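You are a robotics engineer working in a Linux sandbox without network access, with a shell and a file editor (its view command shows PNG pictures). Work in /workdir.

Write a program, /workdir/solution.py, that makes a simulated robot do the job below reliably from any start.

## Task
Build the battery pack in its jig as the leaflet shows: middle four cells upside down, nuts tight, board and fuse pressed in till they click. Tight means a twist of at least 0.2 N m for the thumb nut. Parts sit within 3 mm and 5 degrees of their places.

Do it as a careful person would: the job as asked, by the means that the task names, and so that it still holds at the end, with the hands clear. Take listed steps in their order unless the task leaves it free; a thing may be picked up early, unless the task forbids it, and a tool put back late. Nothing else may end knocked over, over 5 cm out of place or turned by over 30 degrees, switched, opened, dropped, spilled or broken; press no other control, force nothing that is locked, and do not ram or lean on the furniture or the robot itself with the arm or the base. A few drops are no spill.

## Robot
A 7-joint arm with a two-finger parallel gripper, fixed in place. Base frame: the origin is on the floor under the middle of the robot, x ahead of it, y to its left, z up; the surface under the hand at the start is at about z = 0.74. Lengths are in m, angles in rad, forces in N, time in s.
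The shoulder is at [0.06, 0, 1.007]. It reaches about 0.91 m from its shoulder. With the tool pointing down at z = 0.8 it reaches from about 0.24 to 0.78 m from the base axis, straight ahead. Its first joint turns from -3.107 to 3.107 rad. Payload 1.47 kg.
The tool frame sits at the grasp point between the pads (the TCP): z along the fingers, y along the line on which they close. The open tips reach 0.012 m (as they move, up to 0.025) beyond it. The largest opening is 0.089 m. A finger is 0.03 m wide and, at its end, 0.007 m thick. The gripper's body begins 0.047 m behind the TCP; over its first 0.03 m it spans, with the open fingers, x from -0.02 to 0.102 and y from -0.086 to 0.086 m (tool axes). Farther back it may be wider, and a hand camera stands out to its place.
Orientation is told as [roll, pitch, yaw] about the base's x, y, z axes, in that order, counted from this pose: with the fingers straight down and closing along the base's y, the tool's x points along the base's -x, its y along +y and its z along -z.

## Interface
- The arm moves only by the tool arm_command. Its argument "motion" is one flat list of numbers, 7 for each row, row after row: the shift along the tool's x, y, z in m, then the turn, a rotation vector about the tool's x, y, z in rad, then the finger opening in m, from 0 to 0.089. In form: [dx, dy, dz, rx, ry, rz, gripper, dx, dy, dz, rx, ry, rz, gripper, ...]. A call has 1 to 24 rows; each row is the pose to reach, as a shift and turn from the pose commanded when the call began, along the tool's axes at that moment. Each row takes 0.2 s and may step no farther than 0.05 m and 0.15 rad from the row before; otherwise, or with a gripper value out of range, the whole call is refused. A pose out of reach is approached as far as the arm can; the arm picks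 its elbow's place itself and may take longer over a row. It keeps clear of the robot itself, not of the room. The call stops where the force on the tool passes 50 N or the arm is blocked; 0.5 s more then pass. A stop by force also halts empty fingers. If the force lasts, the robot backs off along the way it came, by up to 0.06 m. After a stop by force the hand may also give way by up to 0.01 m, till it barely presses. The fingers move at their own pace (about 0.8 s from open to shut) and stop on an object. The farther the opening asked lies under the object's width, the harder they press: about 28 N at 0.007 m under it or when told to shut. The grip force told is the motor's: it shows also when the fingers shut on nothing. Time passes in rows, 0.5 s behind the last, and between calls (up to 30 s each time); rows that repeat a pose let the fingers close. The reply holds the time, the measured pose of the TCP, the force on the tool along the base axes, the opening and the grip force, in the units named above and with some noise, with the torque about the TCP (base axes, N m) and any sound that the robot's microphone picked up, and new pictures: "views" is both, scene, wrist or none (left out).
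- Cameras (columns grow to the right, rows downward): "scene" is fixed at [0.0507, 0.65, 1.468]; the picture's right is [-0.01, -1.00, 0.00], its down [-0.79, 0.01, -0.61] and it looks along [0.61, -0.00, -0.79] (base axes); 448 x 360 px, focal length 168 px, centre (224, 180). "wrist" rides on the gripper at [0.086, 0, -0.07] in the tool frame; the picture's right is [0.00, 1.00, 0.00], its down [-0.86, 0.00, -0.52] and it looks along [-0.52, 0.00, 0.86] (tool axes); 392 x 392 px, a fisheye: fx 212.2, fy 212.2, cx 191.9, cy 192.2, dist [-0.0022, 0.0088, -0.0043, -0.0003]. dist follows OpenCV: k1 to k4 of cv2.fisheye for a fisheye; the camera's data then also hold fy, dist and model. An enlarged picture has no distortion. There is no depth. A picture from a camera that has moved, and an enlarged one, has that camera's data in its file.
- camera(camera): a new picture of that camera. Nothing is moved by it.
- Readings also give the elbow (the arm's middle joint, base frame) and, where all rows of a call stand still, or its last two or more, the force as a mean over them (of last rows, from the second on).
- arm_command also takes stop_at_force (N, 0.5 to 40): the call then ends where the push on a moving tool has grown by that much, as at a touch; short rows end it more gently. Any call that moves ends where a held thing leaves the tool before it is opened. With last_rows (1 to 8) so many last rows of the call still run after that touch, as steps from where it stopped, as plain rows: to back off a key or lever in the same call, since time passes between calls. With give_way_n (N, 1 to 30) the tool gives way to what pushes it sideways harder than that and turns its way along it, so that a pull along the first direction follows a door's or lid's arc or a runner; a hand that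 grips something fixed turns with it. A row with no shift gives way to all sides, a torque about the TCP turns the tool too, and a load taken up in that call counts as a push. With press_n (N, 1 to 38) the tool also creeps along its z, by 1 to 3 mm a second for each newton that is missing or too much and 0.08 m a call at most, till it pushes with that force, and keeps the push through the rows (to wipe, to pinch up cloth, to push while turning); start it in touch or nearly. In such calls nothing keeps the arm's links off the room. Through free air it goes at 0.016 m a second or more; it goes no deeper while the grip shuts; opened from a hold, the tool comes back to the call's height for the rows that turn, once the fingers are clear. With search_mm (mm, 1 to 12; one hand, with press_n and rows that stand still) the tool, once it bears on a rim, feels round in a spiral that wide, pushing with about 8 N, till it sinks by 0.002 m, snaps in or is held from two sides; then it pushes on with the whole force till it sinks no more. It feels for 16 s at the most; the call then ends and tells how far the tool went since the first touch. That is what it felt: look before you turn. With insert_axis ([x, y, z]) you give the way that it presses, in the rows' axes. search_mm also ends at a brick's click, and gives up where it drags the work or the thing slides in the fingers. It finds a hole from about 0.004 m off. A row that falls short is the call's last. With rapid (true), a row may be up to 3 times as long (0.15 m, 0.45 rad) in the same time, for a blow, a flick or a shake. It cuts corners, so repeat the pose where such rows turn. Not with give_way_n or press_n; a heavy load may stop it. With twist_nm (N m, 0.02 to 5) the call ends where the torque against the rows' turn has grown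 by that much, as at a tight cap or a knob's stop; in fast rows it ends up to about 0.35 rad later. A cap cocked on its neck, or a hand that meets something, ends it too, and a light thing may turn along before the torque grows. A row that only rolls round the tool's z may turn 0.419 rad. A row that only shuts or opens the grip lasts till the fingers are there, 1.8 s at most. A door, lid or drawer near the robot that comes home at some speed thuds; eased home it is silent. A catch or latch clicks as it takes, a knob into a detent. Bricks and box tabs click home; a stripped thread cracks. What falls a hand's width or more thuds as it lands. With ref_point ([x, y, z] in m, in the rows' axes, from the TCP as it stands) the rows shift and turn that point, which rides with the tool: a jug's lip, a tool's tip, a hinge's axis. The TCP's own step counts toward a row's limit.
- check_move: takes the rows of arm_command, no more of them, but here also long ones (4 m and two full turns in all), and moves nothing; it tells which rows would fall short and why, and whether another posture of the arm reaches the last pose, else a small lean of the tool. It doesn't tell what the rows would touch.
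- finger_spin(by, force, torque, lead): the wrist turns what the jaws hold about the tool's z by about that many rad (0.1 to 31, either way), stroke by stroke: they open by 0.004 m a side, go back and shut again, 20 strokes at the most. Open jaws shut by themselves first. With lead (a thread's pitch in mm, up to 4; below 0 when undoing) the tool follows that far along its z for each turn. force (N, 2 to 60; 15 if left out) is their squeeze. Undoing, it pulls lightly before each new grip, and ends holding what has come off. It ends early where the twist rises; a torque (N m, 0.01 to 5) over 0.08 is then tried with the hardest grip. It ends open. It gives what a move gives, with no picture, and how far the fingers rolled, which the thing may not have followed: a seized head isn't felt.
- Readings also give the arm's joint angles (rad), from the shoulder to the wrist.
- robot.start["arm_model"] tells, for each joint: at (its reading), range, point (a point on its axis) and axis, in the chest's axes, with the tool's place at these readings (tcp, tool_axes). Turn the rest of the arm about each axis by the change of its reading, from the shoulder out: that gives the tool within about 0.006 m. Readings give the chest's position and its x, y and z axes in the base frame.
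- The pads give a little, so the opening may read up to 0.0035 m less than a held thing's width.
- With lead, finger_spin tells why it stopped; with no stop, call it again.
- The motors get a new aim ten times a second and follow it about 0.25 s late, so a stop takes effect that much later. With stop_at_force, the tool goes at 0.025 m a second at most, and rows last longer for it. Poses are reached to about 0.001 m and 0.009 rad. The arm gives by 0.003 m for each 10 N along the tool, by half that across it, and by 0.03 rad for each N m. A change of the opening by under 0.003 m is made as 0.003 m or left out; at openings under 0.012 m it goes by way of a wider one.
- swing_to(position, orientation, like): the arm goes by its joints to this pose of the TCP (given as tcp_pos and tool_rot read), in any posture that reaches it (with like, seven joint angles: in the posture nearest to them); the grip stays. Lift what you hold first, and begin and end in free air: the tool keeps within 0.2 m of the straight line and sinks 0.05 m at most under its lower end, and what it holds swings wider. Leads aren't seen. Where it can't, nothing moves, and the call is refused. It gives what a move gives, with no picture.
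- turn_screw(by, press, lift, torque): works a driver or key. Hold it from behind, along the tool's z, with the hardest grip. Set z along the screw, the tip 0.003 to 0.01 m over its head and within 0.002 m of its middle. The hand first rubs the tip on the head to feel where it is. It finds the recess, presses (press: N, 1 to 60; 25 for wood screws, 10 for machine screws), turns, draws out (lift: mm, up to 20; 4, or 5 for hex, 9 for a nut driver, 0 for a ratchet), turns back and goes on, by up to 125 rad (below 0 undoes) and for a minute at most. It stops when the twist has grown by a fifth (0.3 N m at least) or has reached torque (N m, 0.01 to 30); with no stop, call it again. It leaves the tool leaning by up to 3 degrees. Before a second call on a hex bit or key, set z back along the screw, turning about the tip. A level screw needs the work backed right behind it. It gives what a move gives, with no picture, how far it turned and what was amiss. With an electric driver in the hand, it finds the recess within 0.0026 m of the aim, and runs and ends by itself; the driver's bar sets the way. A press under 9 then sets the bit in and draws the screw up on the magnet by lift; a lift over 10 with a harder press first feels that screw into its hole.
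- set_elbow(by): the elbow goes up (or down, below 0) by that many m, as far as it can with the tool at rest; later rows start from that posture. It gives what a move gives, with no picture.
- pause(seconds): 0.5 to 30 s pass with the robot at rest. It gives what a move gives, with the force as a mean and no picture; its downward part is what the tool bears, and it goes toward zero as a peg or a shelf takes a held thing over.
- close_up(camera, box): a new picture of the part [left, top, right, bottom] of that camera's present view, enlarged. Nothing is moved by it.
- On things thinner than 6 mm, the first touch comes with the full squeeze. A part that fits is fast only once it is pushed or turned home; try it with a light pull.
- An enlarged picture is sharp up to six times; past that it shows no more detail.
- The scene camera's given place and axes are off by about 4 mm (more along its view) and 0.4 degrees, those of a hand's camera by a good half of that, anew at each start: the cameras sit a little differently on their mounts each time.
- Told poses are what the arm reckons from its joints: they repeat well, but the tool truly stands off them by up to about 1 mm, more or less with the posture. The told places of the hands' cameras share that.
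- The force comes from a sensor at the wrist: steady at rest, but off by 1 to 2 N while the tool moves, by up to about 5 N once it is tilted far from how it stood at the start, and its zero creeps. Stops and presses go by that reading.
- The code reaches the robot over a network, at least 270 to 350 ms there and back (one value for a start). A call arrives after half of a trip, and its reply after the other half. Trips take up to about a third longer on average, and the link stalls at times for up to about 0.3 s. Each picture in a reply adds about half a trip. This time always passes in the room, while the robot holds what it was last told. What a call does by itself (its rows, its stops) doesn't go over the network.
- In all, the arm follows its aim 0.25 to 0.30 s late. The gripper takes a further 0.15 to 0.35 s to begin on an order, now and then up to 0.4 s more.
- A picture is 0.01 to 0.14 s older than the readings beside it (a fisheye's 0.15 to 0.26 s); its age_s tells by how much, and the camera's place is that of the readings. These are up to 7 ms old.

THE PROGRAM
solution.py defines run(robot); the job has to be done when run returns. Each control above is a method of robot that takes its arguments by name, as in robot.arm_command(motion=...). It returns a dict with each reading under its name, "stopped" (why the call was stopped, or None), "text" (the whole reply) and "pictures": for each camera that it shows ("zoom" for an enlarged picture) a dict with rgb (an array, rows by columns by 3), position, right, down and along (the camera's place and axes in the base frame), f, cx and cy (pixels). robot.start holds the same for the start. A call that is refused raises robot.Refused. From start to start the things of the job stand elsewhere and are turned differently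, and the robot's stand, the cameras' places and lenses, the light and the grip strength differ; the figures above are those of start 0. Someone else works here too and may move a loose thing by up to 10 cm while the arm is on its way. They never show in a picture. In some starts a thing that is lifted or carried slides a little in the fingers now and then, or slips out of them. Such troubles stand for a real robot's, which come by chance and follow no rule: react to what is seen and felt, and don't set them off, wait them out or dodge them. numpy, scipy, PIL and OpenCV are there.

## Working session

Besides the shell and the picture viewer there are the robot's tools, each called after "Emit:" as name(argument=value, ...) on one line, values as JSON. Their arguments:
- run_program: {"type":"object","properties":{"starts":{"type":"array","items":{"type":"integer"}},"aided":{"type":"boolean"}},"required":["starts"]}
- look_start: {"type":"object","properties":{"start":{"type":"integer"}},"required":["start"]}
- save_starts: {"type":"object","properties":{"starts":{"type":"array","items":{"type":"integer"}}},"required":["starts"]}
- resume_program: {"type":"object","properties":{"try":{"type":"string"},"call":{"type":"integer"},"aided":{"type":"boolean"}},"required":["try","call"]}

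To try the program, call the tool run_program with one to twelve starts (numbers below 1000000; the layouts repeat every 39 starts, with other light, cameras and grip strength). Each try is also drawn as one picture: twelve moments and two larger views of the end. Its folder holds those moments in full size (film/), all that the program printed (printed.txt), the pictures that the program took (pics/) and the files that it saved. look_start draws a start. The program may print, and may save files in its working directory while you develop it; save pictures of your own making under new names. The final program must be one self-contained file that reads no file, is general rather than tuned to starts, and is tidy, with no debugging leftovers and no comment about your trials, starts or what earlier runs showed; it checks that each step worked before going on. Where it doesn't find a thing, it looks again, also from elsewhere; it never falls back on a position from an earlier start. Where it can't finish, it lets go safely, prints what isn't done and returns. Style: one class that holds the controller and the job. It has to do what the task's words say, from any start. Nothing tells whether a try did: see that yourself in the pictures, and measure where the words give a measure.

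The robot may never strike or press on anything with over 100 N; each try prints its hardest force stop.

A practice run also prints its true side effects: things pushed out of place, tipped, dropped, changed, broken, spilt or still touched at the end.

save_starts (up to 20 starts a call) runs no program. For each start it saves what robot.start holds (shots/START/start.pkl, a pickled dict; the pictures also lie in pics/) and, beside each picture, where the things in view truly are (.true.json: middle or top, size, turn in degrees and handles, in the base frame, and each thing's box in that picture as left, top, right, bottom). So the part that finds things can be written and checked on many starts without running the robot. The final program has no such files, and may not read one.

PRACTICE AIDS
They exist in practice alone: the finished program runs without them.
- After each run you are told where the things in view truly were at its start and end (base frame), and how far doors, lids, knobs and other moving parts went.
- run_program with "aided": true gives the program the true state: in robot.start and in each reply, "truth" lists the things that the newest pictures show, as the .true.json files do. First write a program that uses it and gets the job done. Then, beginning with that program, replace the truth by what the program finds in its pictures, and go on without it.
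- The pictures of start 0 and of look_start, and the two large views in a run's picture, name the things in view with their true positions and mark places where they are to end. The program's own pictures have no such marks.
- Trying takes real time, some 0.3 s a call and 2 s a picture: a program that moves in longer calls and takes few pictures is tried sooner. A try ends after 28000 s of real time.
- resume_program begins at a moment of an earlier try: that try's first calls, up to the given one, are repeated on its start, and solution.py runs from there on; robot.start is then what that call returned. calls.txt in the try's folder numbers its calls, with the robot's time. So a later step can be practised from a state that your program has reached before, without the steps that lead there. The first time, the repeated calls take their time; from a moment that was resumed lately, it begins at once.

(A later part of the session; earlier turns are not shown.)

```bash
cd /workdir && wc -l src/*.py && cat src/6_job.py
```

```text
  231 src/1_geom.py
  266 src/2_parts.py
  282 src/3_vision.py
  243 src/4_arm.py
  264 src/5_see.py
  467 src/6_job.py
  124 src/9_dev.py
 1877 total

    # ------------------------------------------------------------ handling

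    def find(self, *parts):
        """The loose things of these kinds, the surest first; looks round if none is beyond doubt."""
        for search in range(3):
            known = sorted((thing for part in parts for thing in self.loose(part)),
                           key=lambda thing: (thing.doubts, parts.index(thing.part), -thing.score))
            if known and known[0].doubts <= search + 1:
                return [thing for thing in known if thing.doubts == known[0].doubts]
            if search < 2:
                self.grip(OPEN)
                self.survey(wide=search > 0)
        raise RuntimeError(f"no {parts[0].name} is to be seen")

    def confirm(self, thing):
        """Makes sure from where the hand is that a thing lies where the map has it, and measures it."""
        self.look()
        if not any(other is thing for other in self.things):
            raise RuntimeError(f"the {thing.part.name} isn't where it was")
        if not self.measure(thing):
            thing.doubts += 1
            raise RuntimeError(f"the {thing.part.name} doesn't look like one from near by")

    def inspect(self, thing):
        """Goes to look at a thing from above."""
        self.opening = max(self.opening, 0.05)
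        self.travel(self.viewpoints(apply(thing.pose, thing.part.corners.mean(0)), 0.22)[0])
        self.confirm(thing)

    def take(self, thing, grasps):
        """Picks a thing up. Tells whether there was room for one of these grasps."""
        for looks in range(5):
            way = next(self.ways_to_take(thing, grasps), None)
            if way is None:
                return False
            tool = way[0] @ way[1].tool
            if looks and apart(self.aim, tool) < 0.015 and angle_between(self.aim, tool) < 0.3:
                self.seize(thing, *way)
                self.rise()
                return True
            self.opening = max(self.opening, 0.05)
            self.travel(raised(tool, HOVER))
            self.confirm(thing)
        raise RuntimeError(f"the {thing.part.name} doesn't stay put")

    def seize(self, thing, T, grasp, spare):
        """Comes down on a thing at the pose T from just over it, grips it and lifts it a little."""
        tool, self.opening = T @ grasp.tool, grasp.width + spare
        over = raised(tool, HOVER)
        self.follow(self.line(self.aim, over, 0.03) + self.line(over, raised(tool, 0.03), 0.008))
        if self.feel(tool) > 0.002:
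            self.shunned.append(tool)
            self.move(raised(self.aim, HOVER))
            raise RuntimeError(f"the fingers met something on their way down to the {thing.part.name}")
        self.grip(grasp.width - 0.008)
        if not -0.0045 < self.gap - grasp.width < 0.003:
            self.grip(grasp.width + spare)
            self.move(raised(self.aim, HOVER))
            raise RuntimeError(f"the fingers didn't close on the {thing.part.name}")
        centred = grasp.tool @ twist(-untwist(inv(self.tool) @ tool) * [1, 0, 1, 0, 1, 0])
        self.held, self.grasp = thing, SimpleNamespace(tool=centred, width=grasp.width)
        thing.in_pack = False
        self.move(raised(self.aim, 0.025), 0.008)

    def let_go(self, spare=0.01):
        """Opens the fingers a little and draws them up off the thing."""
        thing, self.held = self.held, None
        self.grip(self.grasp.width + spare)
        across = self.aim[:3, 1]
        self.move(pose(*0.02 * ([0, 0, 1] - across * across[2])) @ self.aim, 0.01)
        return thing

    def set_down(self, part, then=()):
        """Sets the held thing on a free spot of the mat as this part, so that a grasp of then fits it."""
        for _ in range(4):
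            T = next(self.places_for(part, then), None)
            if T is None:
                break
            self.travel(raised(T @ self.grasp.tool, HOVER))
            self.look()
            self.check_hold()
            tool = T @ self.grasp.tool
            if self.has_room(raised(tool, 0.002), self.grasp.width, 0.01) and self.has_berth(self.held, T, 0.009):
                self.move(raised(tool, 0.03))
                if self.feel(raised(tool, -0.003), 3, 0.002) < 0.01:
                    thing = self.let_go()
                    thing.part, thing.pose, thing.doubts = part, T, 0
                    return thing
                self.move(raised(tool, HOVER))
            self.avoided.append(T[:2, 3])
        raise RuntimeError(f"there is no free spot for the {part.name}")

    def has_berth(self, thing, T, margin):
        """Whether a thing at this pose on the mat keeps this far from the others."""
        return self.room(apply(raised(T, margin + MM), thing.part.skin), thing) > margin

    def places_for(self, part, then):
        corners = apply(part.rest, part.corners)
        for margin in (0.012, 0.002):
            for spot in self.free_spots(np.abs(corners[:, :2]).max(0).min() + 2 * margin):
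                poses = [pose(*spot, TABLE, yaw) @ part.rest for yaw in turns(12)]
                for T in sorted(poses, key=lambda T: angle_between(T @ self.grasp.tool, self.aim)):
                    grasps = [(raised(T, 0.002), self.grasp)] + [(T, grasp) for grasp in then[:1]]
                    if self.is_mat(apply(T, part.skin)) and self.has_berth(self.held, T, 0.01 + margin) and all(
                            self.has_room(at @ grasp.tool, grasp.width, SPARE + margin) and self.reaches(at @ grasp.tool)
                            for at, grasp in grasps):
                        yield T

    def is_mat(self, points):
        return self.mat[self.on_map(points[:, :2])].mean() > 0.9

    def ways_to_shove(self, thing):
        """Poses of the fingertips behind a thing, and shifts after which the hand can take it."""
        points = apply(thing.pose, thing.part.skin)
        foot = np.r_[points[:, :2].mean(0), max(points[:, 2].min(), TABLE)]
        out = foot[:2] - self.arm.points[0, :2]
        for length, turn in product((0.03, 0.07, 0.13), sorted(wrap(turns(24)), key=abs)):
            heading = np.arctan2(out[1], out[0]) + turn
            back, side = pose(yaw=heading)[:3, :2].T
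            shifts = [pose(*-back * way) for way in np.linspace(0, length, 7)]
            if not (all(self.has_berth(thing, shift @ thing.pose, 0.0005) for shift in shifts[2:])
                    and self.is_mat(apply(shifts[-1], points))):
                continue
            behind = foot + back * (((points - foot) @ back).max() + 0.005)
            tools = [fingertips_at(behind + side * aside + back * 0.004 * np.tan(np.radians(tilt)), heading, tilt)
                     for tilt in (10, 30, 45, 55) for aside in (0, 0.005, -0.005)]
            tools = [tool for tool in tools if self.reaches(tool)
                     and all(self.has_room(raised(shift @ tool, 0.002), RAKE, 0, thing) for shift in shifts)]
            if tools and any(self.ways_to_take(thing, thing.part.grasps + thing.part.rough, shifts[-1])):
                yield tools[0], shifts[-1]

    def shove(self, thing):
        """Pushes a thing over the mat with the fingertips, to where the hand can take it."""
        way = None if thing.part is CELL else next(self.ways_to_shove(thing), None)
        if way is None:
            raise RuntimeError(f"there is no room to take the {thing.part.name}")
        tool, shift = way
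        self.grip(RAKE)
        self.travel(raised(tool, 0.025))
        if self.feel(raised(tool, -0.003), 3, 0.002) < 0.005:
            start = raised(self.aim, 0.002)
            self.follow([start, start])
            self.follow(self.line(start, shift @ start, 0.004), stop_at_force=8)
            thing.pose = pose(*(self.tool - start)[:2, 3] * 0.85) @ thing.pose
        else:
            self.shunned.append(tool)
        self.move(self.aim @ pose(z=-0.03), 0.01)
        self.inspect(thing)

    def lay_flat(self, fuse):
        """Takes a fuse that doesn't lie flat on the mat, and lets it tip over there."""
        axes = self.measure_tumbled(fuse)
        if axes is None:
            return
        face, heights = axes[0], np.arange(-4, np.abs(axes[:, 2]) @ FUSE_BODY / MM - 2)
        grasps = (grasp for height, aside in product(heights, (0, 0.002, -0.002))
                  for axis, width in zip(axes, (5, 19)) if abs(axis[2]) < 0.65
                  for grasp in top_grasps(width, height, (0, 4, -4), leans=TILTS + FAR[:1], deep=4,
                                          frame=pose(yaw=np.arctan2(-axis[0], axis[1])) @ pose(y=aside)))
        way = next(self.ways_to_take(fuse, grasps), None)
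        if way is None:
            raise RuntimeError("there is no room to take the fuse")
        self.travel(raised(way[0] @ way[1].tool, HOVER))
        self.seize(fuse, *way)
        self.rise()
        lean = np.cross(face * np.sign(face[2] + 1e-9), [0, 0, 0.6])
        tool = twist([0, 0, 0, *lean]) @ self.grasp.tool
        lowest = apply(TUMBLED.rest @ tool, hand_skin(self.grasp.width + 0.025)[0])[:, 2].min()
        self.grasp.tool = raised(tool, max(0, -lowest))
        self.forget(self.set_down(TUMBLED))
        self.grip(0.05)
        self.move(raised(self.aim, HOVER))
        self.look()

    def put_aside(self, thing, then=()):
        """Moves a thing, with any grasp, to a free spot where a grasp of then fits it."""
        for tries in range(4):
            if self.take(thing, thing.part.rough + thing.part.grasps):
                return self.set_down(thing.part, then)
            (self.shove if tries else self.inspect)(thing)
        raise RuntimeError(f"there is no room to take the {thing.part.name}")

    def rider_on(self, carrier):
        """A loose thing that lies on this one, if there is any."""
        middle, half, _ = carrier.part.solids[0]
        for thing in sorted(self.things, key=lambda thing: thing.doubts):
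            aside = np.abs(apply(inv(carrier.pose), thing.pose[:3, 3]) - middle) - half
            if (self.is_loose(thing) and thing.part not in (*FIXED, carrier.part) and thing.doubts < 2
                    and thing.pose[2, 3] > carrier.pose[2, 3] + 0.003 and aside[:2].max() < 0.005):
                return thing
        return None

    def fetch(self, thing, grasps):
        """Takes a thing with one of these grasps; where none fits, it first moves it to a free spot."""
        for _ in range(5 if thing.part in CARRIERS else 0):
            self.inspect(thing)
            rider = self.rider_on(thing)
            if rider is None:
                break
            (self.lay_flat if rider.part in (FUSE, TUMBLED) else self.put_aside)(rider)
        if not self.take(thing, grasps):
            self.put_aside(thing, grasps)
            if not self.take(thing, grasps):
                raise RuntimeError(f"there is no room to take the {thing.part.name}")

    # ------------------------------------------------------------ putting parts into the pack

    def placed(self, part, near=None):
        """The thing of this kind that is in the pack (near a pose), if there is one."""
        return next((thing for thing in self.things if thing.part is part and thing.in_pack
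                     and (near is None or apart(thing.pose, near) < 0.01)), None)

    def seat(self, x, y, z, base=None):
        """A pose over the jig (mm), in line with a part that is in the pack, if one is given."""
        T = self.placed(base).pose if base else self.jig.pose
        return pose(*T[:2, 3], self.jig.pose[2, 3], yaw_of(T)) @ pose(x * MM, y * MM, z * MM)

    def way_in(self, target):
        """The pose of the held part in the pack, and how far over it the fingers have to let go."""
        ways = []
        for T in self.equals(self.held.part, target):
            tool = T @ self.grasp.tool
            if self.reaches(tool):
                drop = next((drop for drop in np.arange(0, 0.02, MM)
                             if self.has_room(raised(tool, drop), self.grasp.width, 0.006)), None)
                if drop is not None:
                    ways.append((drop + 0.001 * abs(posture(self.arm, tool)[6]), len(ways), T, drop))
        if not ways:
            raise RuntimeError(f"there is no way to put the {self.held.part.name} in")
        return min(ways)[2:]

    def insert(self, target, depth, within=0.00035):
        """Lowers the held part to a pose, where it could be stopped at depth over it by a rim.

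        Where it is stopped, it is tried a little to each side. Gives the pose that the part then has.
        """
        name, (target, drop) = self.held.part.name, self.way_in(target)
        for looks in range(3):
            hover = raised(target @ self.grasp.tool, depth + 0.008)
            if looks and norm(hover[:3, 3] - self.aim[:3, 3]) < 0.003 and angle_between(hover, self.aim) < 0.03:
                break
            self.travel(hover)
            if not self.check_hold():
                raise RuntimeError(f"the {name} doesn't sit in the fingers as it should")
        goal, slack = raised(target @ self.grasp.tool, drop), min(0.003, max(depth / 2, 0.002))
        self.settle(raised(goal, depth + 0.008 - drop), within)
        goal = raised(self.aim, goal[2, 3] - self.aim[2, 3])
        for x, y in PROBES:
            tried = pose(*self.jig.pose[:3, :3] @ [x * MM, y * MM, 0]) @ goal
            if x or y:
                over = raised(tried, self.tool[2, 3] - goal[2, 3] + 0.005)
                self.follow([raised(self.aim, 0.005), over])
            short = self.feel(tried, 5, 0.003 if depth > 0.01 else 0.0015)
            if short > slack:
                self.push(8, short - slack / 2)
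                self.push(0)
            print('   insert', name, 'drop', drop, 'probe', x, y, 'short', round(short, 4), round(self.tool[2, 3] - goal[2, 3], 4))  #DBG
            if self.tool[2, 3] - goal[2, 3] < slack:
                return target
        self.move(raised(goal, depth + 0.01), 0.008)
        raise RuntimeError(f"the {name} doesn't go in")

    def leave(self, target):
        """Lets go of a part in the pack. Tells whether it then sits at its place."""
        thing = self.let_go(0.006)
        thing.pose, thing.in_pack = target, True
        self.opening = max(self.opening, 0.05)
        self.move(raised(self.aim, 0.04))
        return self.sits(thing, target)

    def put_in(self, target, depth, within=0.00035):
        """Puts the held part at its place; where it comes to lie askew, it takes it and tries again."""
        thing = self.held
        for _ in range(3):
            if self.leave(self.insert(target, depth, within)):
                return
            way = next(self.ways_to_take(thing, thing.part.grasps), None)
            if way is None:
                break
            self.travel(raised(way[0] @ way[1].tool, HOVER))
            self.seize(thing, *way)
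            self.rise()
        raise RuntimeError(f"the {thing.part.name} doesn't sit at its place")

    def press_home(self):
        """Pushes harder and harder till a click is heard, and once more; then takes the load off."""
        for force in (12, 23, 34, 45):
            home = self.clicked
            self.push(force)
            print('   push', force, self.tool[:3, 3], self.force, self.clicked)  #DBG
            if home:
                break
        self.push(0)

    # ------------------------------------------------------------ the steps

    def get_ready(self):
        self.find_jig()
        self.calibrate()
        self.survey()

    def next_cell(self, grasps):
        """A cell to go on with: one that lies, else one that stands outside the tray, else any."""
        cells = self.find(CELL, LYING_CELL)
        cells.sort(key=lambda cell: (cell.part is CELL, cell.pose[2, 3] > TABLE + 0.002, apart(cell.pose, self.jig.pose)))
        return next((cell for cell in cells if cell.part is LYING_CELL or any(self.ways_to_take(cell, grasps))), cells[0])

    def set_cell(self, x, y):
        """Sets a cell in. One that goes upside down is first laid down and then taken by its other end."""
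        turned = abs(x) < 25
        cell = self.next_cell(PLUS_END if turned else CELL.grasps)
        if cell.part is CELL and turned:
            self.fetch(cell, PLUS_END)
            self.set_down(LYING_CELL, MINUS_END)
        if cell.part is LYING_CELL:
            self.fetch(cell, MINUS_END if turned else PLUS_END)
        else:
            self.fetch(cell, CELL.grasps)
        self.put_in(self.seat(x, y, 6) @ (UPSIDE_DOWN if turned else np.eye(4)), 0.07, 0.001)

    def set_part(self, part, x, z, depth, base=None):
        self.fetch(self.find(part)[0], part.grasps)
        self.put_in(self.seat(x, 0, z, base), depth)

    def set_nut(self, x):
        """Starts a nut on its stud, if there is none yet, and runs it down till it is tight."""
        seat = self.seat(x, 0, 83)
        nut = self.placed(NUT, seat)
        if nut:
            way = next(self.ways_to_take(nut, NUT.grasps), None)
            if way is None:
                raise RuntimeError("there is no room for the fingers round a nut")
            self.opening = way[1].width + way[2]
            self.travel(raised(way[0] @ way[1].tool, 0.02))
            self.feel(way[0] @ way[1].tool)
        else:
            self.fetch(self.find(NUT)[0], NUT.grasps)
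            self.insert(raised(seat, 0.0065), 0.0035)
            if self.tool[2, 2] > -np.cos(0.04):
                raise RuntimeError("the nut has tilted in the fingers")
            self.follow([self.aim @ pose(yaw=0.3 * k) for k in range(1, 8)], press_n=5, twist_nm=0.15)
            nut, self.held = self.held, None
            nut.in_pack = True
        tight = self.tighten(nut, seat)
        self.opening = 0.05
        self.move(raised(self.aim, HOVER), 0.015)
        if not (tight and self.sits(nut, seat)):
            raise RuntimeError("a nut isn't tight on the lid")

    def tighten(self, nut, seat):
        """Turns the nut between the fingers till it is tight. Tells whether it came tight."""
        axis, home = self.tool[:2, 3], (seat @ NUT.grasps[0].tool)[2, 3]
        for _ in range(6):
            reply = self.call("finger_spin", by=31, lead=1.0, torque=TIGHT)
            self.aim, self.opening = self.tool, self.gap
            nut.pose = raised(seat, max(0, self.tool[2, 3] - home))
            if self.gap < 0.028:
                self.forget(nut)
                break
            if "rose to the torque" in (reply["stopped"] or ""):
                return True
            if self.tool[2, 3] < home - 0.002:
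                break
            self.settle(tool_pose(*axis, self.tool[2, 3], heading_of(self.tool)), 0.0006)
        return False

    def click_in(self, part, seat, depth, travel):
        """Puts a part in till travel is left, and presses it home: in the grip, else with the fingertips."""
        thing = self.placed(part)
        if not thing:
            thing = self.find(part)[0]
            self.fetch(thing, part.grasps)
            self.clicked = False
            seat = raised(self.insert(raised(seat, travel), depth - travel), -travel)
            self.press_home()
            self.leave(seat)
            if thing.score < SEEN and not self.clicked:
                self.forget(thing)
                raise RuntimeError(f"the {part.name} didn't stay in the pack")
        if not self.clicked:
            top = apply(thing.pose, max((middle + [0, 0, half[2]] for middle, half, _ in part.solids), key=lambda p: p[2]))
            tools = [fingertips_at(top, yaw_of(seat) + turn) for turn in turns(4)]
            tool = next((tool for tool in tools if self.reaches(tool)), tools[0])
            self.grip(0)
            self.travel(raised(tool, 0.015))
            self.feel(raised(tool, -0.005), 4, 0.002)
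            self.press_home()
            self.move(raised(self.aim, 0.03))
            self.grip(0.05)
            self.move(raised(self.aim, 0.03))
        seat = min(self.equals(part, seat), key=lambda T: angle_between(T, thing.pose))
        if not (self.clicked and self.sits(thing, seat)):
            raise RuntimeError(f"the {part.name} hasn't clicked home")

    def set_board(self):
        seat = self.seat(12.5, 0, 83.3)
        seat[:2, 3] = (self.placed(LONG_STRIP).pose[:2, 3] + self.placed(SHORT_STRIP).pose[:2, 3]) / 2
        self.click_in(BOARD, seat, 0.013, 0.004)

    def set_fuse(self):
        for _ in range(0 if self.placed(FUSE) else 5):
            fuse = self.find(FUSE, TUMBLED)[0]
            if fuse.part is FUSE and not fuse.doubts and fuse.pose[2, 3] < TABLE + 0.006:
                break
            self.lay_flat(fuse)
        self.click_in(FUSE, self.seat(16, 0, 91.6, BOARD), 0.0065, 0.002)

    def steps(self):
        return [("finding the jig and the parts", self.get_ready),
                *[(f"cell {k + 1}", self.set_cell, x, y) for k, (x, y) in enumerate(POCKETS)],
                ("upper cell holder", self.set_part, UPPER, 0, 64, 0.030),
                ("long strip", self.set_part, LONG_STRIP, -25.4, 76, 0.003, UPPER),
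                ("short strip", self.set_part, SHORT_STRIP, 50.4, 76, 0.003, UPPER),
                ("lid", self.set_part, LID, 0, 78, 0.019),
                ("first nut", self.set_nut, STUDS[0]),
                ("second nut", self.set_nut, STUDS[1]),
                ("tightening the first nut again", self.set_nut, STUDS[0]),
                ("circuit board", self.set_board),
                ("fuse", self.set_fuse)]

    def recover(self):
        """Frees the hand after a step went wrong, and looks at what is there."""
        if not self.held and self.opening < self.gap - 0.002:
            self.grip(self.gap + 0.008)
        self.rise()
        if self.held:
            self.check_hold()
            self.set_down(self.held.part)
            self.rise()
        self.grip(OPEN)
        self.look()

    def give_up(self):
        """Lets go safely: on a free spot, or else on whatever lies below."""
        with suppress(RuntimeError):
            self.recover()
        with suppress(RuntimeError):
            if self.held:
                self.feel(raised(self.aim, TABLE - self.body(self.aim)[:, 2].min()), 3)
                self.let_go()

    def build(self, steps):
        """Does the steps in their order. Gives the names of those that aren't done."""
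        for done, (name, step, *arguments) in enumerate(steps):
            for attempt in range(ATTEMPTS):
                try:
                    if attempt:
                        self.recover()
                    step(*arguments)
                    break
                except RuntimeError as trouble:
                    print(f"{name}: {trouble}")
            else:
                self.give_up()
                return [name for name, *_ in steps[done:]]
        return []

    def work(self):
        undone = self.build(self.steps())
        with suppress(RuntimeError):
            self.rise()
        print("Not done: " + ", ".join(undone) if undone else "The pack is built.")


def run(robot):
    PackBuilder(robot).work()
```

```bash
cd /workdir && cat src/4_arm.py src/9_dev.py mk.py build.sh
```

```text
# ---------------------------------------------------------------- the job

CRUISE = TABLE + 0.135
HOVER = 0.06
ATTEMPTS = 5
SPARE = 0.013
RAKE = 0.012
MAP_STEP, MAP_REACH = 0.004, 1.1
FIXED = (LEAFLET, JIG, TRAY, REST)
CARRIERS = (LID, UPPER, BOARD)
ON_SURFACE = [0.01, 0.01, 0.0002, 0.002, 0.002, 0.2]
ANYHOW = [0.005, 0.005, 0.005, 0.1, 0.1, 0.2]
IN_PLACE = [0.001, 0.001, 0.0004, 0.005, 0.005, 0.01]
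GIVE = np.array([0.00015, 0.00015, 0.0003])
PROBES = [(0, 0), (1.4, 0), (-1.4, 0), (0, 1.4), (0, -1.4), (2.8, 0), (-2.8, 0), (2, 2), (-2, -2), (2, -2), (-2, 2)]
TIGHT = 0.35
SEEN = 0.25


class PackBuilder:
    """Drives the arm, keeps a map of the things on the table and builds the pack.

    A step that doesn't work out raises RuntimeError and is then tried again.
    """

    def __init__(self, robot):
        self.robot, self.arm = robot, arm_of(robot.start)
        self.things, self.shunned, self.avoided = [], [], []
        self.jig = self.held = self.grasp = None
        self.clicked, self.idle = False, np.zeros(3)
        self.mat = np.zeros((round(2 * MAP_REACH / MAP_STEP),) * 2, bool)
        self.note(robot.start)
        self.aim, self.opening = self.tool, OPEN
        self.lens = robot.start["pictures"]["wrist"]
        self.mount, self.mount_error = inv(self.tool) @ camera_pose(self.lens), np.eye(4)

    # ------------------------------------------------------------ moving

    def note(self, reply):
        self.tool = pose(*reply["tcp_pos"])
        self.tool[:3, :3] = Rotation.from_euler("xyz", reply["tool_rot"]).as_matrix() @ FINGERS_DOWN
        self.joints, self.gap = np.array(reply["joint angles"]), reply["finger_gap"]
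        self.force = np.array(reply["contact_force"])
        self.clicked |= any(sound in str(reply.get("heard")) for sound in ("snap", "click"))
        if self.held:
            self.held.pose = self.tool @ inv(self.grasp.tool)
        return reply

    def call(self, control, **arguments):
        """Runs one of the robot's controls that move, and notes its readings."""
        try:
            return self.note(getattr(self.robot, control)(**arguments))
        except self.robot.Refused as refusal:
            raise RuntimeError(f"{control} was refused: {refusal}") from None

    def follow(self, way, **options):
        """Goes through these poses, a row for each. Gives the reply; "stopped" tells of a stop."""
        for first in range(0, len(way), 24):
            rows = [[*untwist(inv(self.aim) @ T), self.opening] for T in way[first:first + 24]]
            reply = self.call("arm_command", motion=np.ravel(rows).tolist(), **options)
            self.aim = way[first + len(rows) - 1]
            if reply["stopped"] or norm(self.aim[:3, 3] - self.tool[:3, 3]) > 0.002:
                self.aim = self.tool
            if reply["stopped"]:
                break
        if self.held and (self.gap < self.grasp.width - 0.005 or "left the tool" in (reply["stopped"] or "")):
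            self.forget(self.held)
            name, self.held = self.held.part.name, None
            raise RuntimeError(f"the {name} slipped out of the fingers")
        return reply

    def line(self, start, goal, pace):
        step = untwist(inv(start) @ goal)
        count = int(np.ceil(max(norm(step[:3]) / pace, norm(step[3:]) / 0.12, 0.5)))
        return [start @ twist(step * k / count) for k in range(1, count + 1)]

    def move(self, goal, pace=0.03):
        """Goes straight to a pose through free air."""
        for _ in range(2):
            stopped = self.follow(self.line(self.aim, goal, pace))["stopped"]
            if stopped or norm(goal[:3, 3] - self.tool[:3, 3]) < 0.002:
                break
        if stopped or norm(goal[:3, 3] - self.tool[:3, 3]) > 0.005:
            self.shunned.append(goal)
            raise RuntimeError(f"the arm didn't get where it should: {stopped}")

    def feel(self, goal, force=6, pace=0.003):
        """Goes straight down to a pose, or till it touches something. Gives how far it stayed short."""
        self.idle = self.force
        self.follow(self.line(self.aim, goal, pace), stop_at_force=force)
        return self.tool[2, 3] - goal[2, 3]

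    def push(self, force, way=0.01):
        """Presses down with this force, or till the tool has sunk by way, and gives way to the sides."""
        floor = self.tool[2, 3] - way
        for _ in range(16):
            excess = self.force - self.idle - [0, 0, force]
            if (abs(excess[2]) < 2.5 and norm(excess[:2]) < 4.5) or self.tool[2, 3] < floor:
                break
            step = self.tool[:3, :3] @ (GIVE * (excess @ self.tool[:3, :3]))
            step[2] = np.clip(step[2], -0.003, 0.008)
            self.follow([pose(*step) @ self.aim])
        self.aim = self.tool

    def settle(self, goal, within=0.00035):
        """Comes at a pose anew till it is met closely, as the arm leaves out very small steps."""
        for attempt in range(7):
            error = np.r_[goal[:2, 3] - self.tool[:2, 3], 0]
            turn = untwist(goal @ inv(self.tool))[3:]
            if norm(error) < within * (1 + attempt / 8) and norm(turn) < 0.007:
                return
            offset = self.aim[:3, 3] - goal[:3, 3] if attempt else np.zeros(3)
            aim = pose(*(offset + error * min(attempt, 1) / 3)) @ goal
            aside = pose(*(0.003 * np.sign(error)[:2]), 0.003) @ aim @ pose(yaw=0.02 * (-1) ** attempt)
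            self.follow([aside, aside, aim, aim])

    def grip(self, opening):
        self.opening = float(np.clip(opening, 0, OPEN))
        self.follow([self.aim])

    def aloft(self, tool):
        """The pose over this one at which the hand and its load clear all but the leaflet."""
        tool = raised(tool, max(0.0, CRUISE - self.body(tool)[:, 2].min()))
        inward = np.r_[self.arm.points[0, :2] - tool[:2, 3], 0]
        for way in (0, 0.01, -0.01, 0.02, -0.02, 0.04, -0.04, 0.07, -0.07):
            shifted = pose(*inward / norm(inward) * way) @ tool
            if posture(self.arm, shifted) is not None:
                return shifted
        return tool

    def swing(self, goal, splits=3):
        """Goes to a pose by the joints, by way of further poses where the direct way isn't clear."""
        joints = posture(self.arm, goal)
        if joints is None:
            raise RuntimeError("a pose is out of reach")
        way = [forward(self.arm, angles)[0] for angles in np.linspace(self.joints, joints, 17)]
        if self.is_clear(way[1:-1], 0.015):
            angles = Rotation.from_matrix(goal[:3, :3] @ FINGERS_DOWN).as_euler("xyz")
            try:
                reply = self.call("swing_to", position=goal[:3, 3].tolist(), orientation=angles.tolist(),
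                                  like=joints.tolist())
            except RuntimeError:
                pass
            else:
                self.aim = self.tool if reply["stopped"] else goal
                if reply["stopped"]:
                    self.follow([self.aim])
                    raise RuntimeError(f"a swing was stopped: {reply['stopped']}")
                return
        if not splits:
            self.shunned.append(goal)
            raise RuntimeError("there is no clear way to a pose")
        middle, shoulder = way[8].copy(), self.arm.points[0, :2]
        out = (way[0][:2, 3] + goal[:2, 3]) / 2 - shoulder
        middle[:2, 3] = shoulder + out * np.clip(norm(out), 0.42, 0.52) / norm(out)
        middle[2, 3] = max(way[0][2, 3], goal[2, 3]) + 0.02
        self.swing(self.aloft(middle), splits - 1)
        self.swing(goal, splits - 1)

    def travel(self, goal):
        """Goes to a pose: straight where it is near and the way is clear, else up, across and down."""
        near = apart(self.aim, goal) < 0.12 and angle_between(self.aim, goal) < 0.3
        if not (near and self.is_clear(self.line(self.aim, goal, 0.01), 0.006)):
            self.rise()
            self.swing(self.aloft(goal))
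        if norm(untwist(inv(self.aim) @ goal)) > 1e-4:
            self.move(goal)

    def rise(self):
        over = self.aloft(self.aim)
        if over[2, 3] > self.aim[2, 3] + 0.005:
            self.move(over)

    # ------------------------------------------------------------ room for the hand

    def body(self, tool):
        """Points on the hand and on what it holds, with the tool at this pose."""
        points = list(hand_skin(round(self.gap, 3)))
        if self.held:
            points.append(apply(inv(self.grasp.tool), self.held.part.skin))
        return apply(tool, np.vstack(points))

    def room(self, points, own=None):
        """The least distance, up to 3 cm, of these points from the table and the things on the map."""
        least = min(0.03, points[:, 2].min() - TABLE)
        for thing in self.things:
            if thing is not own and thing is not self.held and thing.part is not TUMBLED:
                ends = apply(thing.pose, thing.part.corners)
                near = points[((points > ends.min(0) - least) & (points < ends.max(0) + least)).all(1)]
                if len(near):
                    near = apply(inv(thing.pose), near)
                    least = min(least, *[distance_to(solid, near).min() for solid in thing.part.solids])
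        return least

    def is_clear(self, way, margin):
        return all(self.room(self.body(tool)) > margin for tool in way)

    def has_room(self, tool, width, spare, own=None):
        """Whether the hand, gripping this width and opened by spare, keeps clear of everything."""
        for gap in (width + spare, width):
            fingers, rest = (apply(tool, points) for points in hand_skin(round(gap, 3)))
            if self.room(fingers + [0, 0, 0.0015], own) < 0.002 or self.room(rest, own) < 0.007:
                return False
        return True

    def reaches(self, tool):
        """Whether the arm gets to this pose and to the one from which it comes down to it."""
        if any(apart(tool, bad) < 0.02 and angle_between(tool, bad) < 0.1 for bad in self.shunned):
            return False
        low = posture(self.arm, tool)
        high = None if low is None else posture(self.arm, raised(tool, HOVER))
        return high is not None and np.abs(high - low).max() < 0.8

    def equals(self, part, T):
        """The poses that a part's symmetry makes the same as T."""
        return [T @ pose(yaw=yaw) for yaw in turns((part.symmetry or 24) if upright(T) else 1)]

    def ways_to_take(self, thing, grasps, shift=np.eye(4)):
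        """The poses of a (shifted) thing, grasps and openings with which the hand can take it, best first."""
        for grasp in grasps:
            poses = [T for T in self.equals(thing.part, shift @ thing.pose) if self.reaches(T @ grasp.tool)]
            poses.sort(key=lambda T: angle_between(T @ grasp.tool, self.aim))
            for spare, T in product((SPARE + 0.005, SPARE, SPARE - 0.006), poses):
                if self.has_room(T @ grasp.tool, grasp.width, spare, thing):
                    yield T, grasp, min(spare, SPARE)

    def free_spots(self, size):
        """Places on the mat, in easy reach, with this much room around them; the roomiest first."""
        free = self.mat.astype(np.uint8)
        for thing in self.things:
            if thing is not self.held:
                corners = (apply(thing.pose, thing.part.corners)[:, 1::-1] + MAP_REACH) / MAP_STEP
                cv2.fillConvexPoly(free, cv2.convexHull(corners.astype(np.int32)), 0)
        for spot in self.avoided:
            cv2.circle(free, [int(v) for v in (spot[::-1] + MAP_REACH) / MAP_STEP], 3, 0, -1)
        room = cv2.distanceTransform(free, cv2.DIST_L2, 5)[::5, ::5] * MAP_STEP
        spots, room = np.argwhere(room > size) * 5 * MAP_STEP - MAP_REACH, room[room > size]
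        radius = norm(spots - self.arm.points[0, :2], axis=1)
        cost = 0.05 * norm(spots - self.jig.pose[:2, 3], axis=1) - np.minimum(room, 0.08)
        easy = (radius > 0.33) & (radius < 0.62)
        return spots[easy][cost[easy].argsort()][:60]


# ================================================================ DEV HARNESS
import pickle, base64, zlib, time, traceback
np.set_printoptions(suppress=True, linewidth=200, precision=4)
RESUME = None
LAST = None
HOOK = None
SKIP = ()
PARTS = {p.name: p for p in SOUGHT}


import builtins
DBG = []
def print(*a, **k):
    s = ' '.join(map(str, a))
    if not DBG: DBG.append(open('dbg.txt', 'w'))
    DBG[0].write(s + '\n'); DBG[0].flush()
    if not s.startswith((' ', '== step', 'mount')): builtins.print(f'[{NOW[0].n if NOW else 0}]', s[:200])
NOW = []


class Proxy:
    def __init__(s, robot, n=0):
        s.r, s.n, s.t, s.truth = robot, n, 0, None
        s.start, s.Refused = robot.start, robot.Refused; NOW.append(s)
        s.log = open('log.txt', 'w'); s.tf = open('truth.pkl', 'wb')

    def __getattr__(s, name):
        def f(**kw):
            try:
                r = getattr(s.r, name)(**kw)
            except s.Refused as e:
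                print('  REFUSED', s.n, name, str(e)[:200]); raise
            s.n += 1
            s.t = r.get('t', s.t)
            if r.get('truth') and r.get('pictures'): s.truth = r['truth']; pickle.dump((s.n, s.truth), s.tf); s.tf.flush()
            o = {k: v for k, v in kw.items() if k != 'motion'}
            if 'motion' in kw: o['rows'] = len(kw['motion']) // 7; o['last'] = np.round(kw['motion'][-7:], 4).tolist()
            if name == 'swing_to': o = {k: np.round(v, 3).tolist() for k, v in o.items()}
            keys = {k: v for k, v in r.items() if k not in ('text', 'pictures', 'truth', 'elbow', 'chest position', 'chest axes', 'ft_torque') and not k.startswith('joints allow') and v is not None}
            s.log.write(f'{s.n} {name} {o} -> {keys}\n'); s.log.flush()
            extra = {k: (v[:75] if k == 'stopped' else v) for k, v in keys.items() if not k.startswith('stopped in') and k not in ('t', 'tcp_pos', 'tool_rot', 'contact_force', 'finger_gap', 'gripper_force', 'joint angles', 'mean force', 'stops so far')}
            if extra and 'tcp_pos' in r and not (len(extra) == 1 and 'changed by as much' in str(r.get('stopped'))): print(f'  [{s.n}] {name}', r['tcp_pos'], 'F', r['contact_force'], 'gap', r['finger_gap'], str(extra)[:330])
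            return r
        return f


def debug(self, tag, view, thing, T, share, frame=None):
    P = self.robot
    d = untwist(inv(frame if frame is not None else pose(*thing.pose[:3, 3])) @ T @ inv(thing.pose) @ (frame if frame is not None else pose(*thing.pose[:3, 3])))
    msg = f'  [{P.n}] {tag} {thing.part.name} share {share:.2f} change {(d[:3] * 1000).round(1)} {np.degrees(d[3:]).round(1)}'
    mid = apply(T, thing.part.corners.mean(0))
    msg += f' at {mid.round(4)}'
    truth = P.truth['things'] if isinstance(P.truth, dict) else P.truth
    if truth:
        best = min(truth, key=lambda t: norm(np.array(t.get('centre', [9, 9, 9])) - mid))
        e = mid - best.get('centre', [9, 9, 9])
        if norm(e) < 0.03: msg += f" | vs {best['name'][:12]} {(e * 1000).round(1)} tilt {best.get('tilt')}"
    FULL.write(msg + '\n'); FULL.flush()
    if share < 0.6 or tag == 'jig' or (tag == 'sits' and thing.part.symmetry) or np.abs(d[:3]).max() > (0.002 if tag != 'measure' else 0.006): print(msg)
    im = cv2.resize((view.image[..., ::-1] * 255).astype(np.uint8), None, fx=2, fy=2, interpolation=cv2.INTER_CUBIC)
    local, normals, found = trace(view, thing, T, 0.0005)
    if len(local):
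        miss = misses(view, T, local, normals)[0]
        for (u, v), ok in zip(project(view, apply(T, local)), found & (np.abs(miss) < 0.6 + view.f[0] / 1000)):
            cv2.circle(im, (int(u * 2 + 1), int(v * 2 + 1)), 1, (255, 0, 255) if ok else (0, 255, 255), -1)
    cv2.imwrite(f'd{P.n:04d}_{tag}_{len(glob_(P.n, tag))}.jpg', im)
    pickle.dump(dict(camera=view.camera, part=thing.part.name, T=T, before=thing.pose, tool=self.tool, gap=self.gap, n=P.n, tag=tag,
                     things=[(t.part.name, t.pose, t is thing) for t in self.things]), FITS); FITS.flush()


def glob_(n, tag):
    import glob
    return glob.glob(f'd{n:04d}_{tag}_*.jpg')


def trace_(self, tag, thing):
    self.robot.log.write(f'# {tag} {thing.part.name} {thing.score:.2f} {thing.pose[:3, 3].round(3)} {np.degrees(yaw_of(thing.pose)):.0f}\n')


PackBuilder.debug, PackBuilder.trace_ = debug, trace_


def save(b, k):
    st = {a: v for a, v in vars(b).items() if a not in ('robot', 'things', 'jig', 'held')}
    st['things'] = [dict(vars(t), part=t.part.name) for t in b.things]
    st['jig'] = next((i for i, t in enumerate(b.things) if t is b.jig), None)
    st['held'] = next((i for i, t in enumerate(b.things) if t is b.held), None)
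    st['lens'] = dict(b.lens, rgb=np.zeros_like(b.lens['rgb']))
    open(f'state{k:02d}.bin', 'wb').write(zlib.compress(pickle.dumps((k, b.robot.n, st))))


def run(robot):
    global FITS, FULL
    FULL = open('fits.txt', 'w')
    FITS = open('fits.pkl', 'wb')
    first = 0
    if RESUME:
        first, n, st = pickle.loads(zlib.decompress(base64.b64decode(RESUME)))
        b = PackBuilder.__new__(PackBuilder)
        vars(b).update(st)
        b.robot = Proxy(robot, n)
        b.things = [SimpleNamespace(**{'doubts': 0, **t, 'part': PARTS[t['part']]}) for t in st['things']]
        b.jig, b.held = (None if st[a] is None else b.things[st[a]] for a in ('jig', 'held'))
        vars(b).setdefault('avoided', []); vars(b).setdefault('clicked', False); vars(b).setdefault('force', np.zeros(3))
    else:
        b = PackBuilder(Proxy(robot))
    if HOOK:
        return HOOK(b)
    steps = b.steps()
    for k in range(first, len(steps) if LAST is None else LAST + 1):
        if k in SKIP: continue
        save(b, k)
        print(f'== step {k} {steps[k][0]} call {b.robot.n} t {b.robot.t} cpu {time.process_time():.0f}')
        if b.build(steps[k:k + 1]):
            break
    else:
        save(b, k + 1)
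    with suppress(RuntimeError): b.rise()
    print(f'== end call {b.robot.n} t {b.robot.t} cpu {time.process_time():.0f}')
    for t in b.things:
        if not t.in_pack: print('   map', t.part.name, round(t.score, 2), t.pose[:3, 3].round(3), round(np.degrees(yaw_of(t.pose)))) if LAST == 0 and (t.part is not CELL or t.pose[2, 3] < 0.742) else 0
    print('   cells', len(b.loose(CELL)))
#!/usr/bin/env python3
"mk.py [--from RUN STEP] [--last K] [--hook FILE] : dev build"
import sys,glob,base64,pickle,zlib,subprocess
sys.path.insert(0,'/workdir/dev')
from show import rundir
a=sys.argv[1:]
lib=''.join(open(f).read() for f in sorted(glob.glob('/workdir/src/[1-6]_*.py')))
open('/workdir/dev/lib.py','w').write(lib)
s=lib+open('/workdir/src/9_dev.py').read()
if '--from' in a:
    i=a.index('--from'); run=rundir(a[i+1])
    raw=open('%s/state%02d.bin'%(run,int(a[i+2])),'rb').read()
    print('resume',run.split('/')[-1],'call',pickle.loads(zlib.decompress(raw))[1])
    s=s.replace('RESUME = None','RESUME = %r'%base64.b64encode(raw))
if '--last' in a: s=s.replace('LAST = None','LAST = %d'%int(a[a.index('--last')+1]))
if '--skip' in a: s=s.replace('SKIP = ()','SKIP = '+a[a.index('--skip')+1])
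if '--tries' in a: s=s.replace('ATTEMPTS = 5','ATTEMPTS = '+a[a.index('--tries')+1])
if '--once' in a: s=s.replace('ATTEMPTS = 5','ATTEMPTS = 1')
if '--hook' in a: s+='\n'+open(a[a.index('--hook')+1]).read()+'\nHOOK = hook\n'
open('/workdir/solution.py','w').write(s); compile(s,'solution.py','exec'); print('ok',len(s.splitlines()))
#!/bin/bash
# ./build.sh [final|lib]
cd /workdir
case "$1" in
 final) cat src/[1-6]_*.py | grep -v '#DBG' > solution.py ;;
 lib) cat src/[1-6]_*.py > dev/lib.py ;;
 *) cat src/[1-6]_*.py src/9_dev.py > solution.py; cat src/[1-6]_*.py > dev/lib.py ;;
esac
python3 -m py_compile solution.py && wc -l solution.py
```

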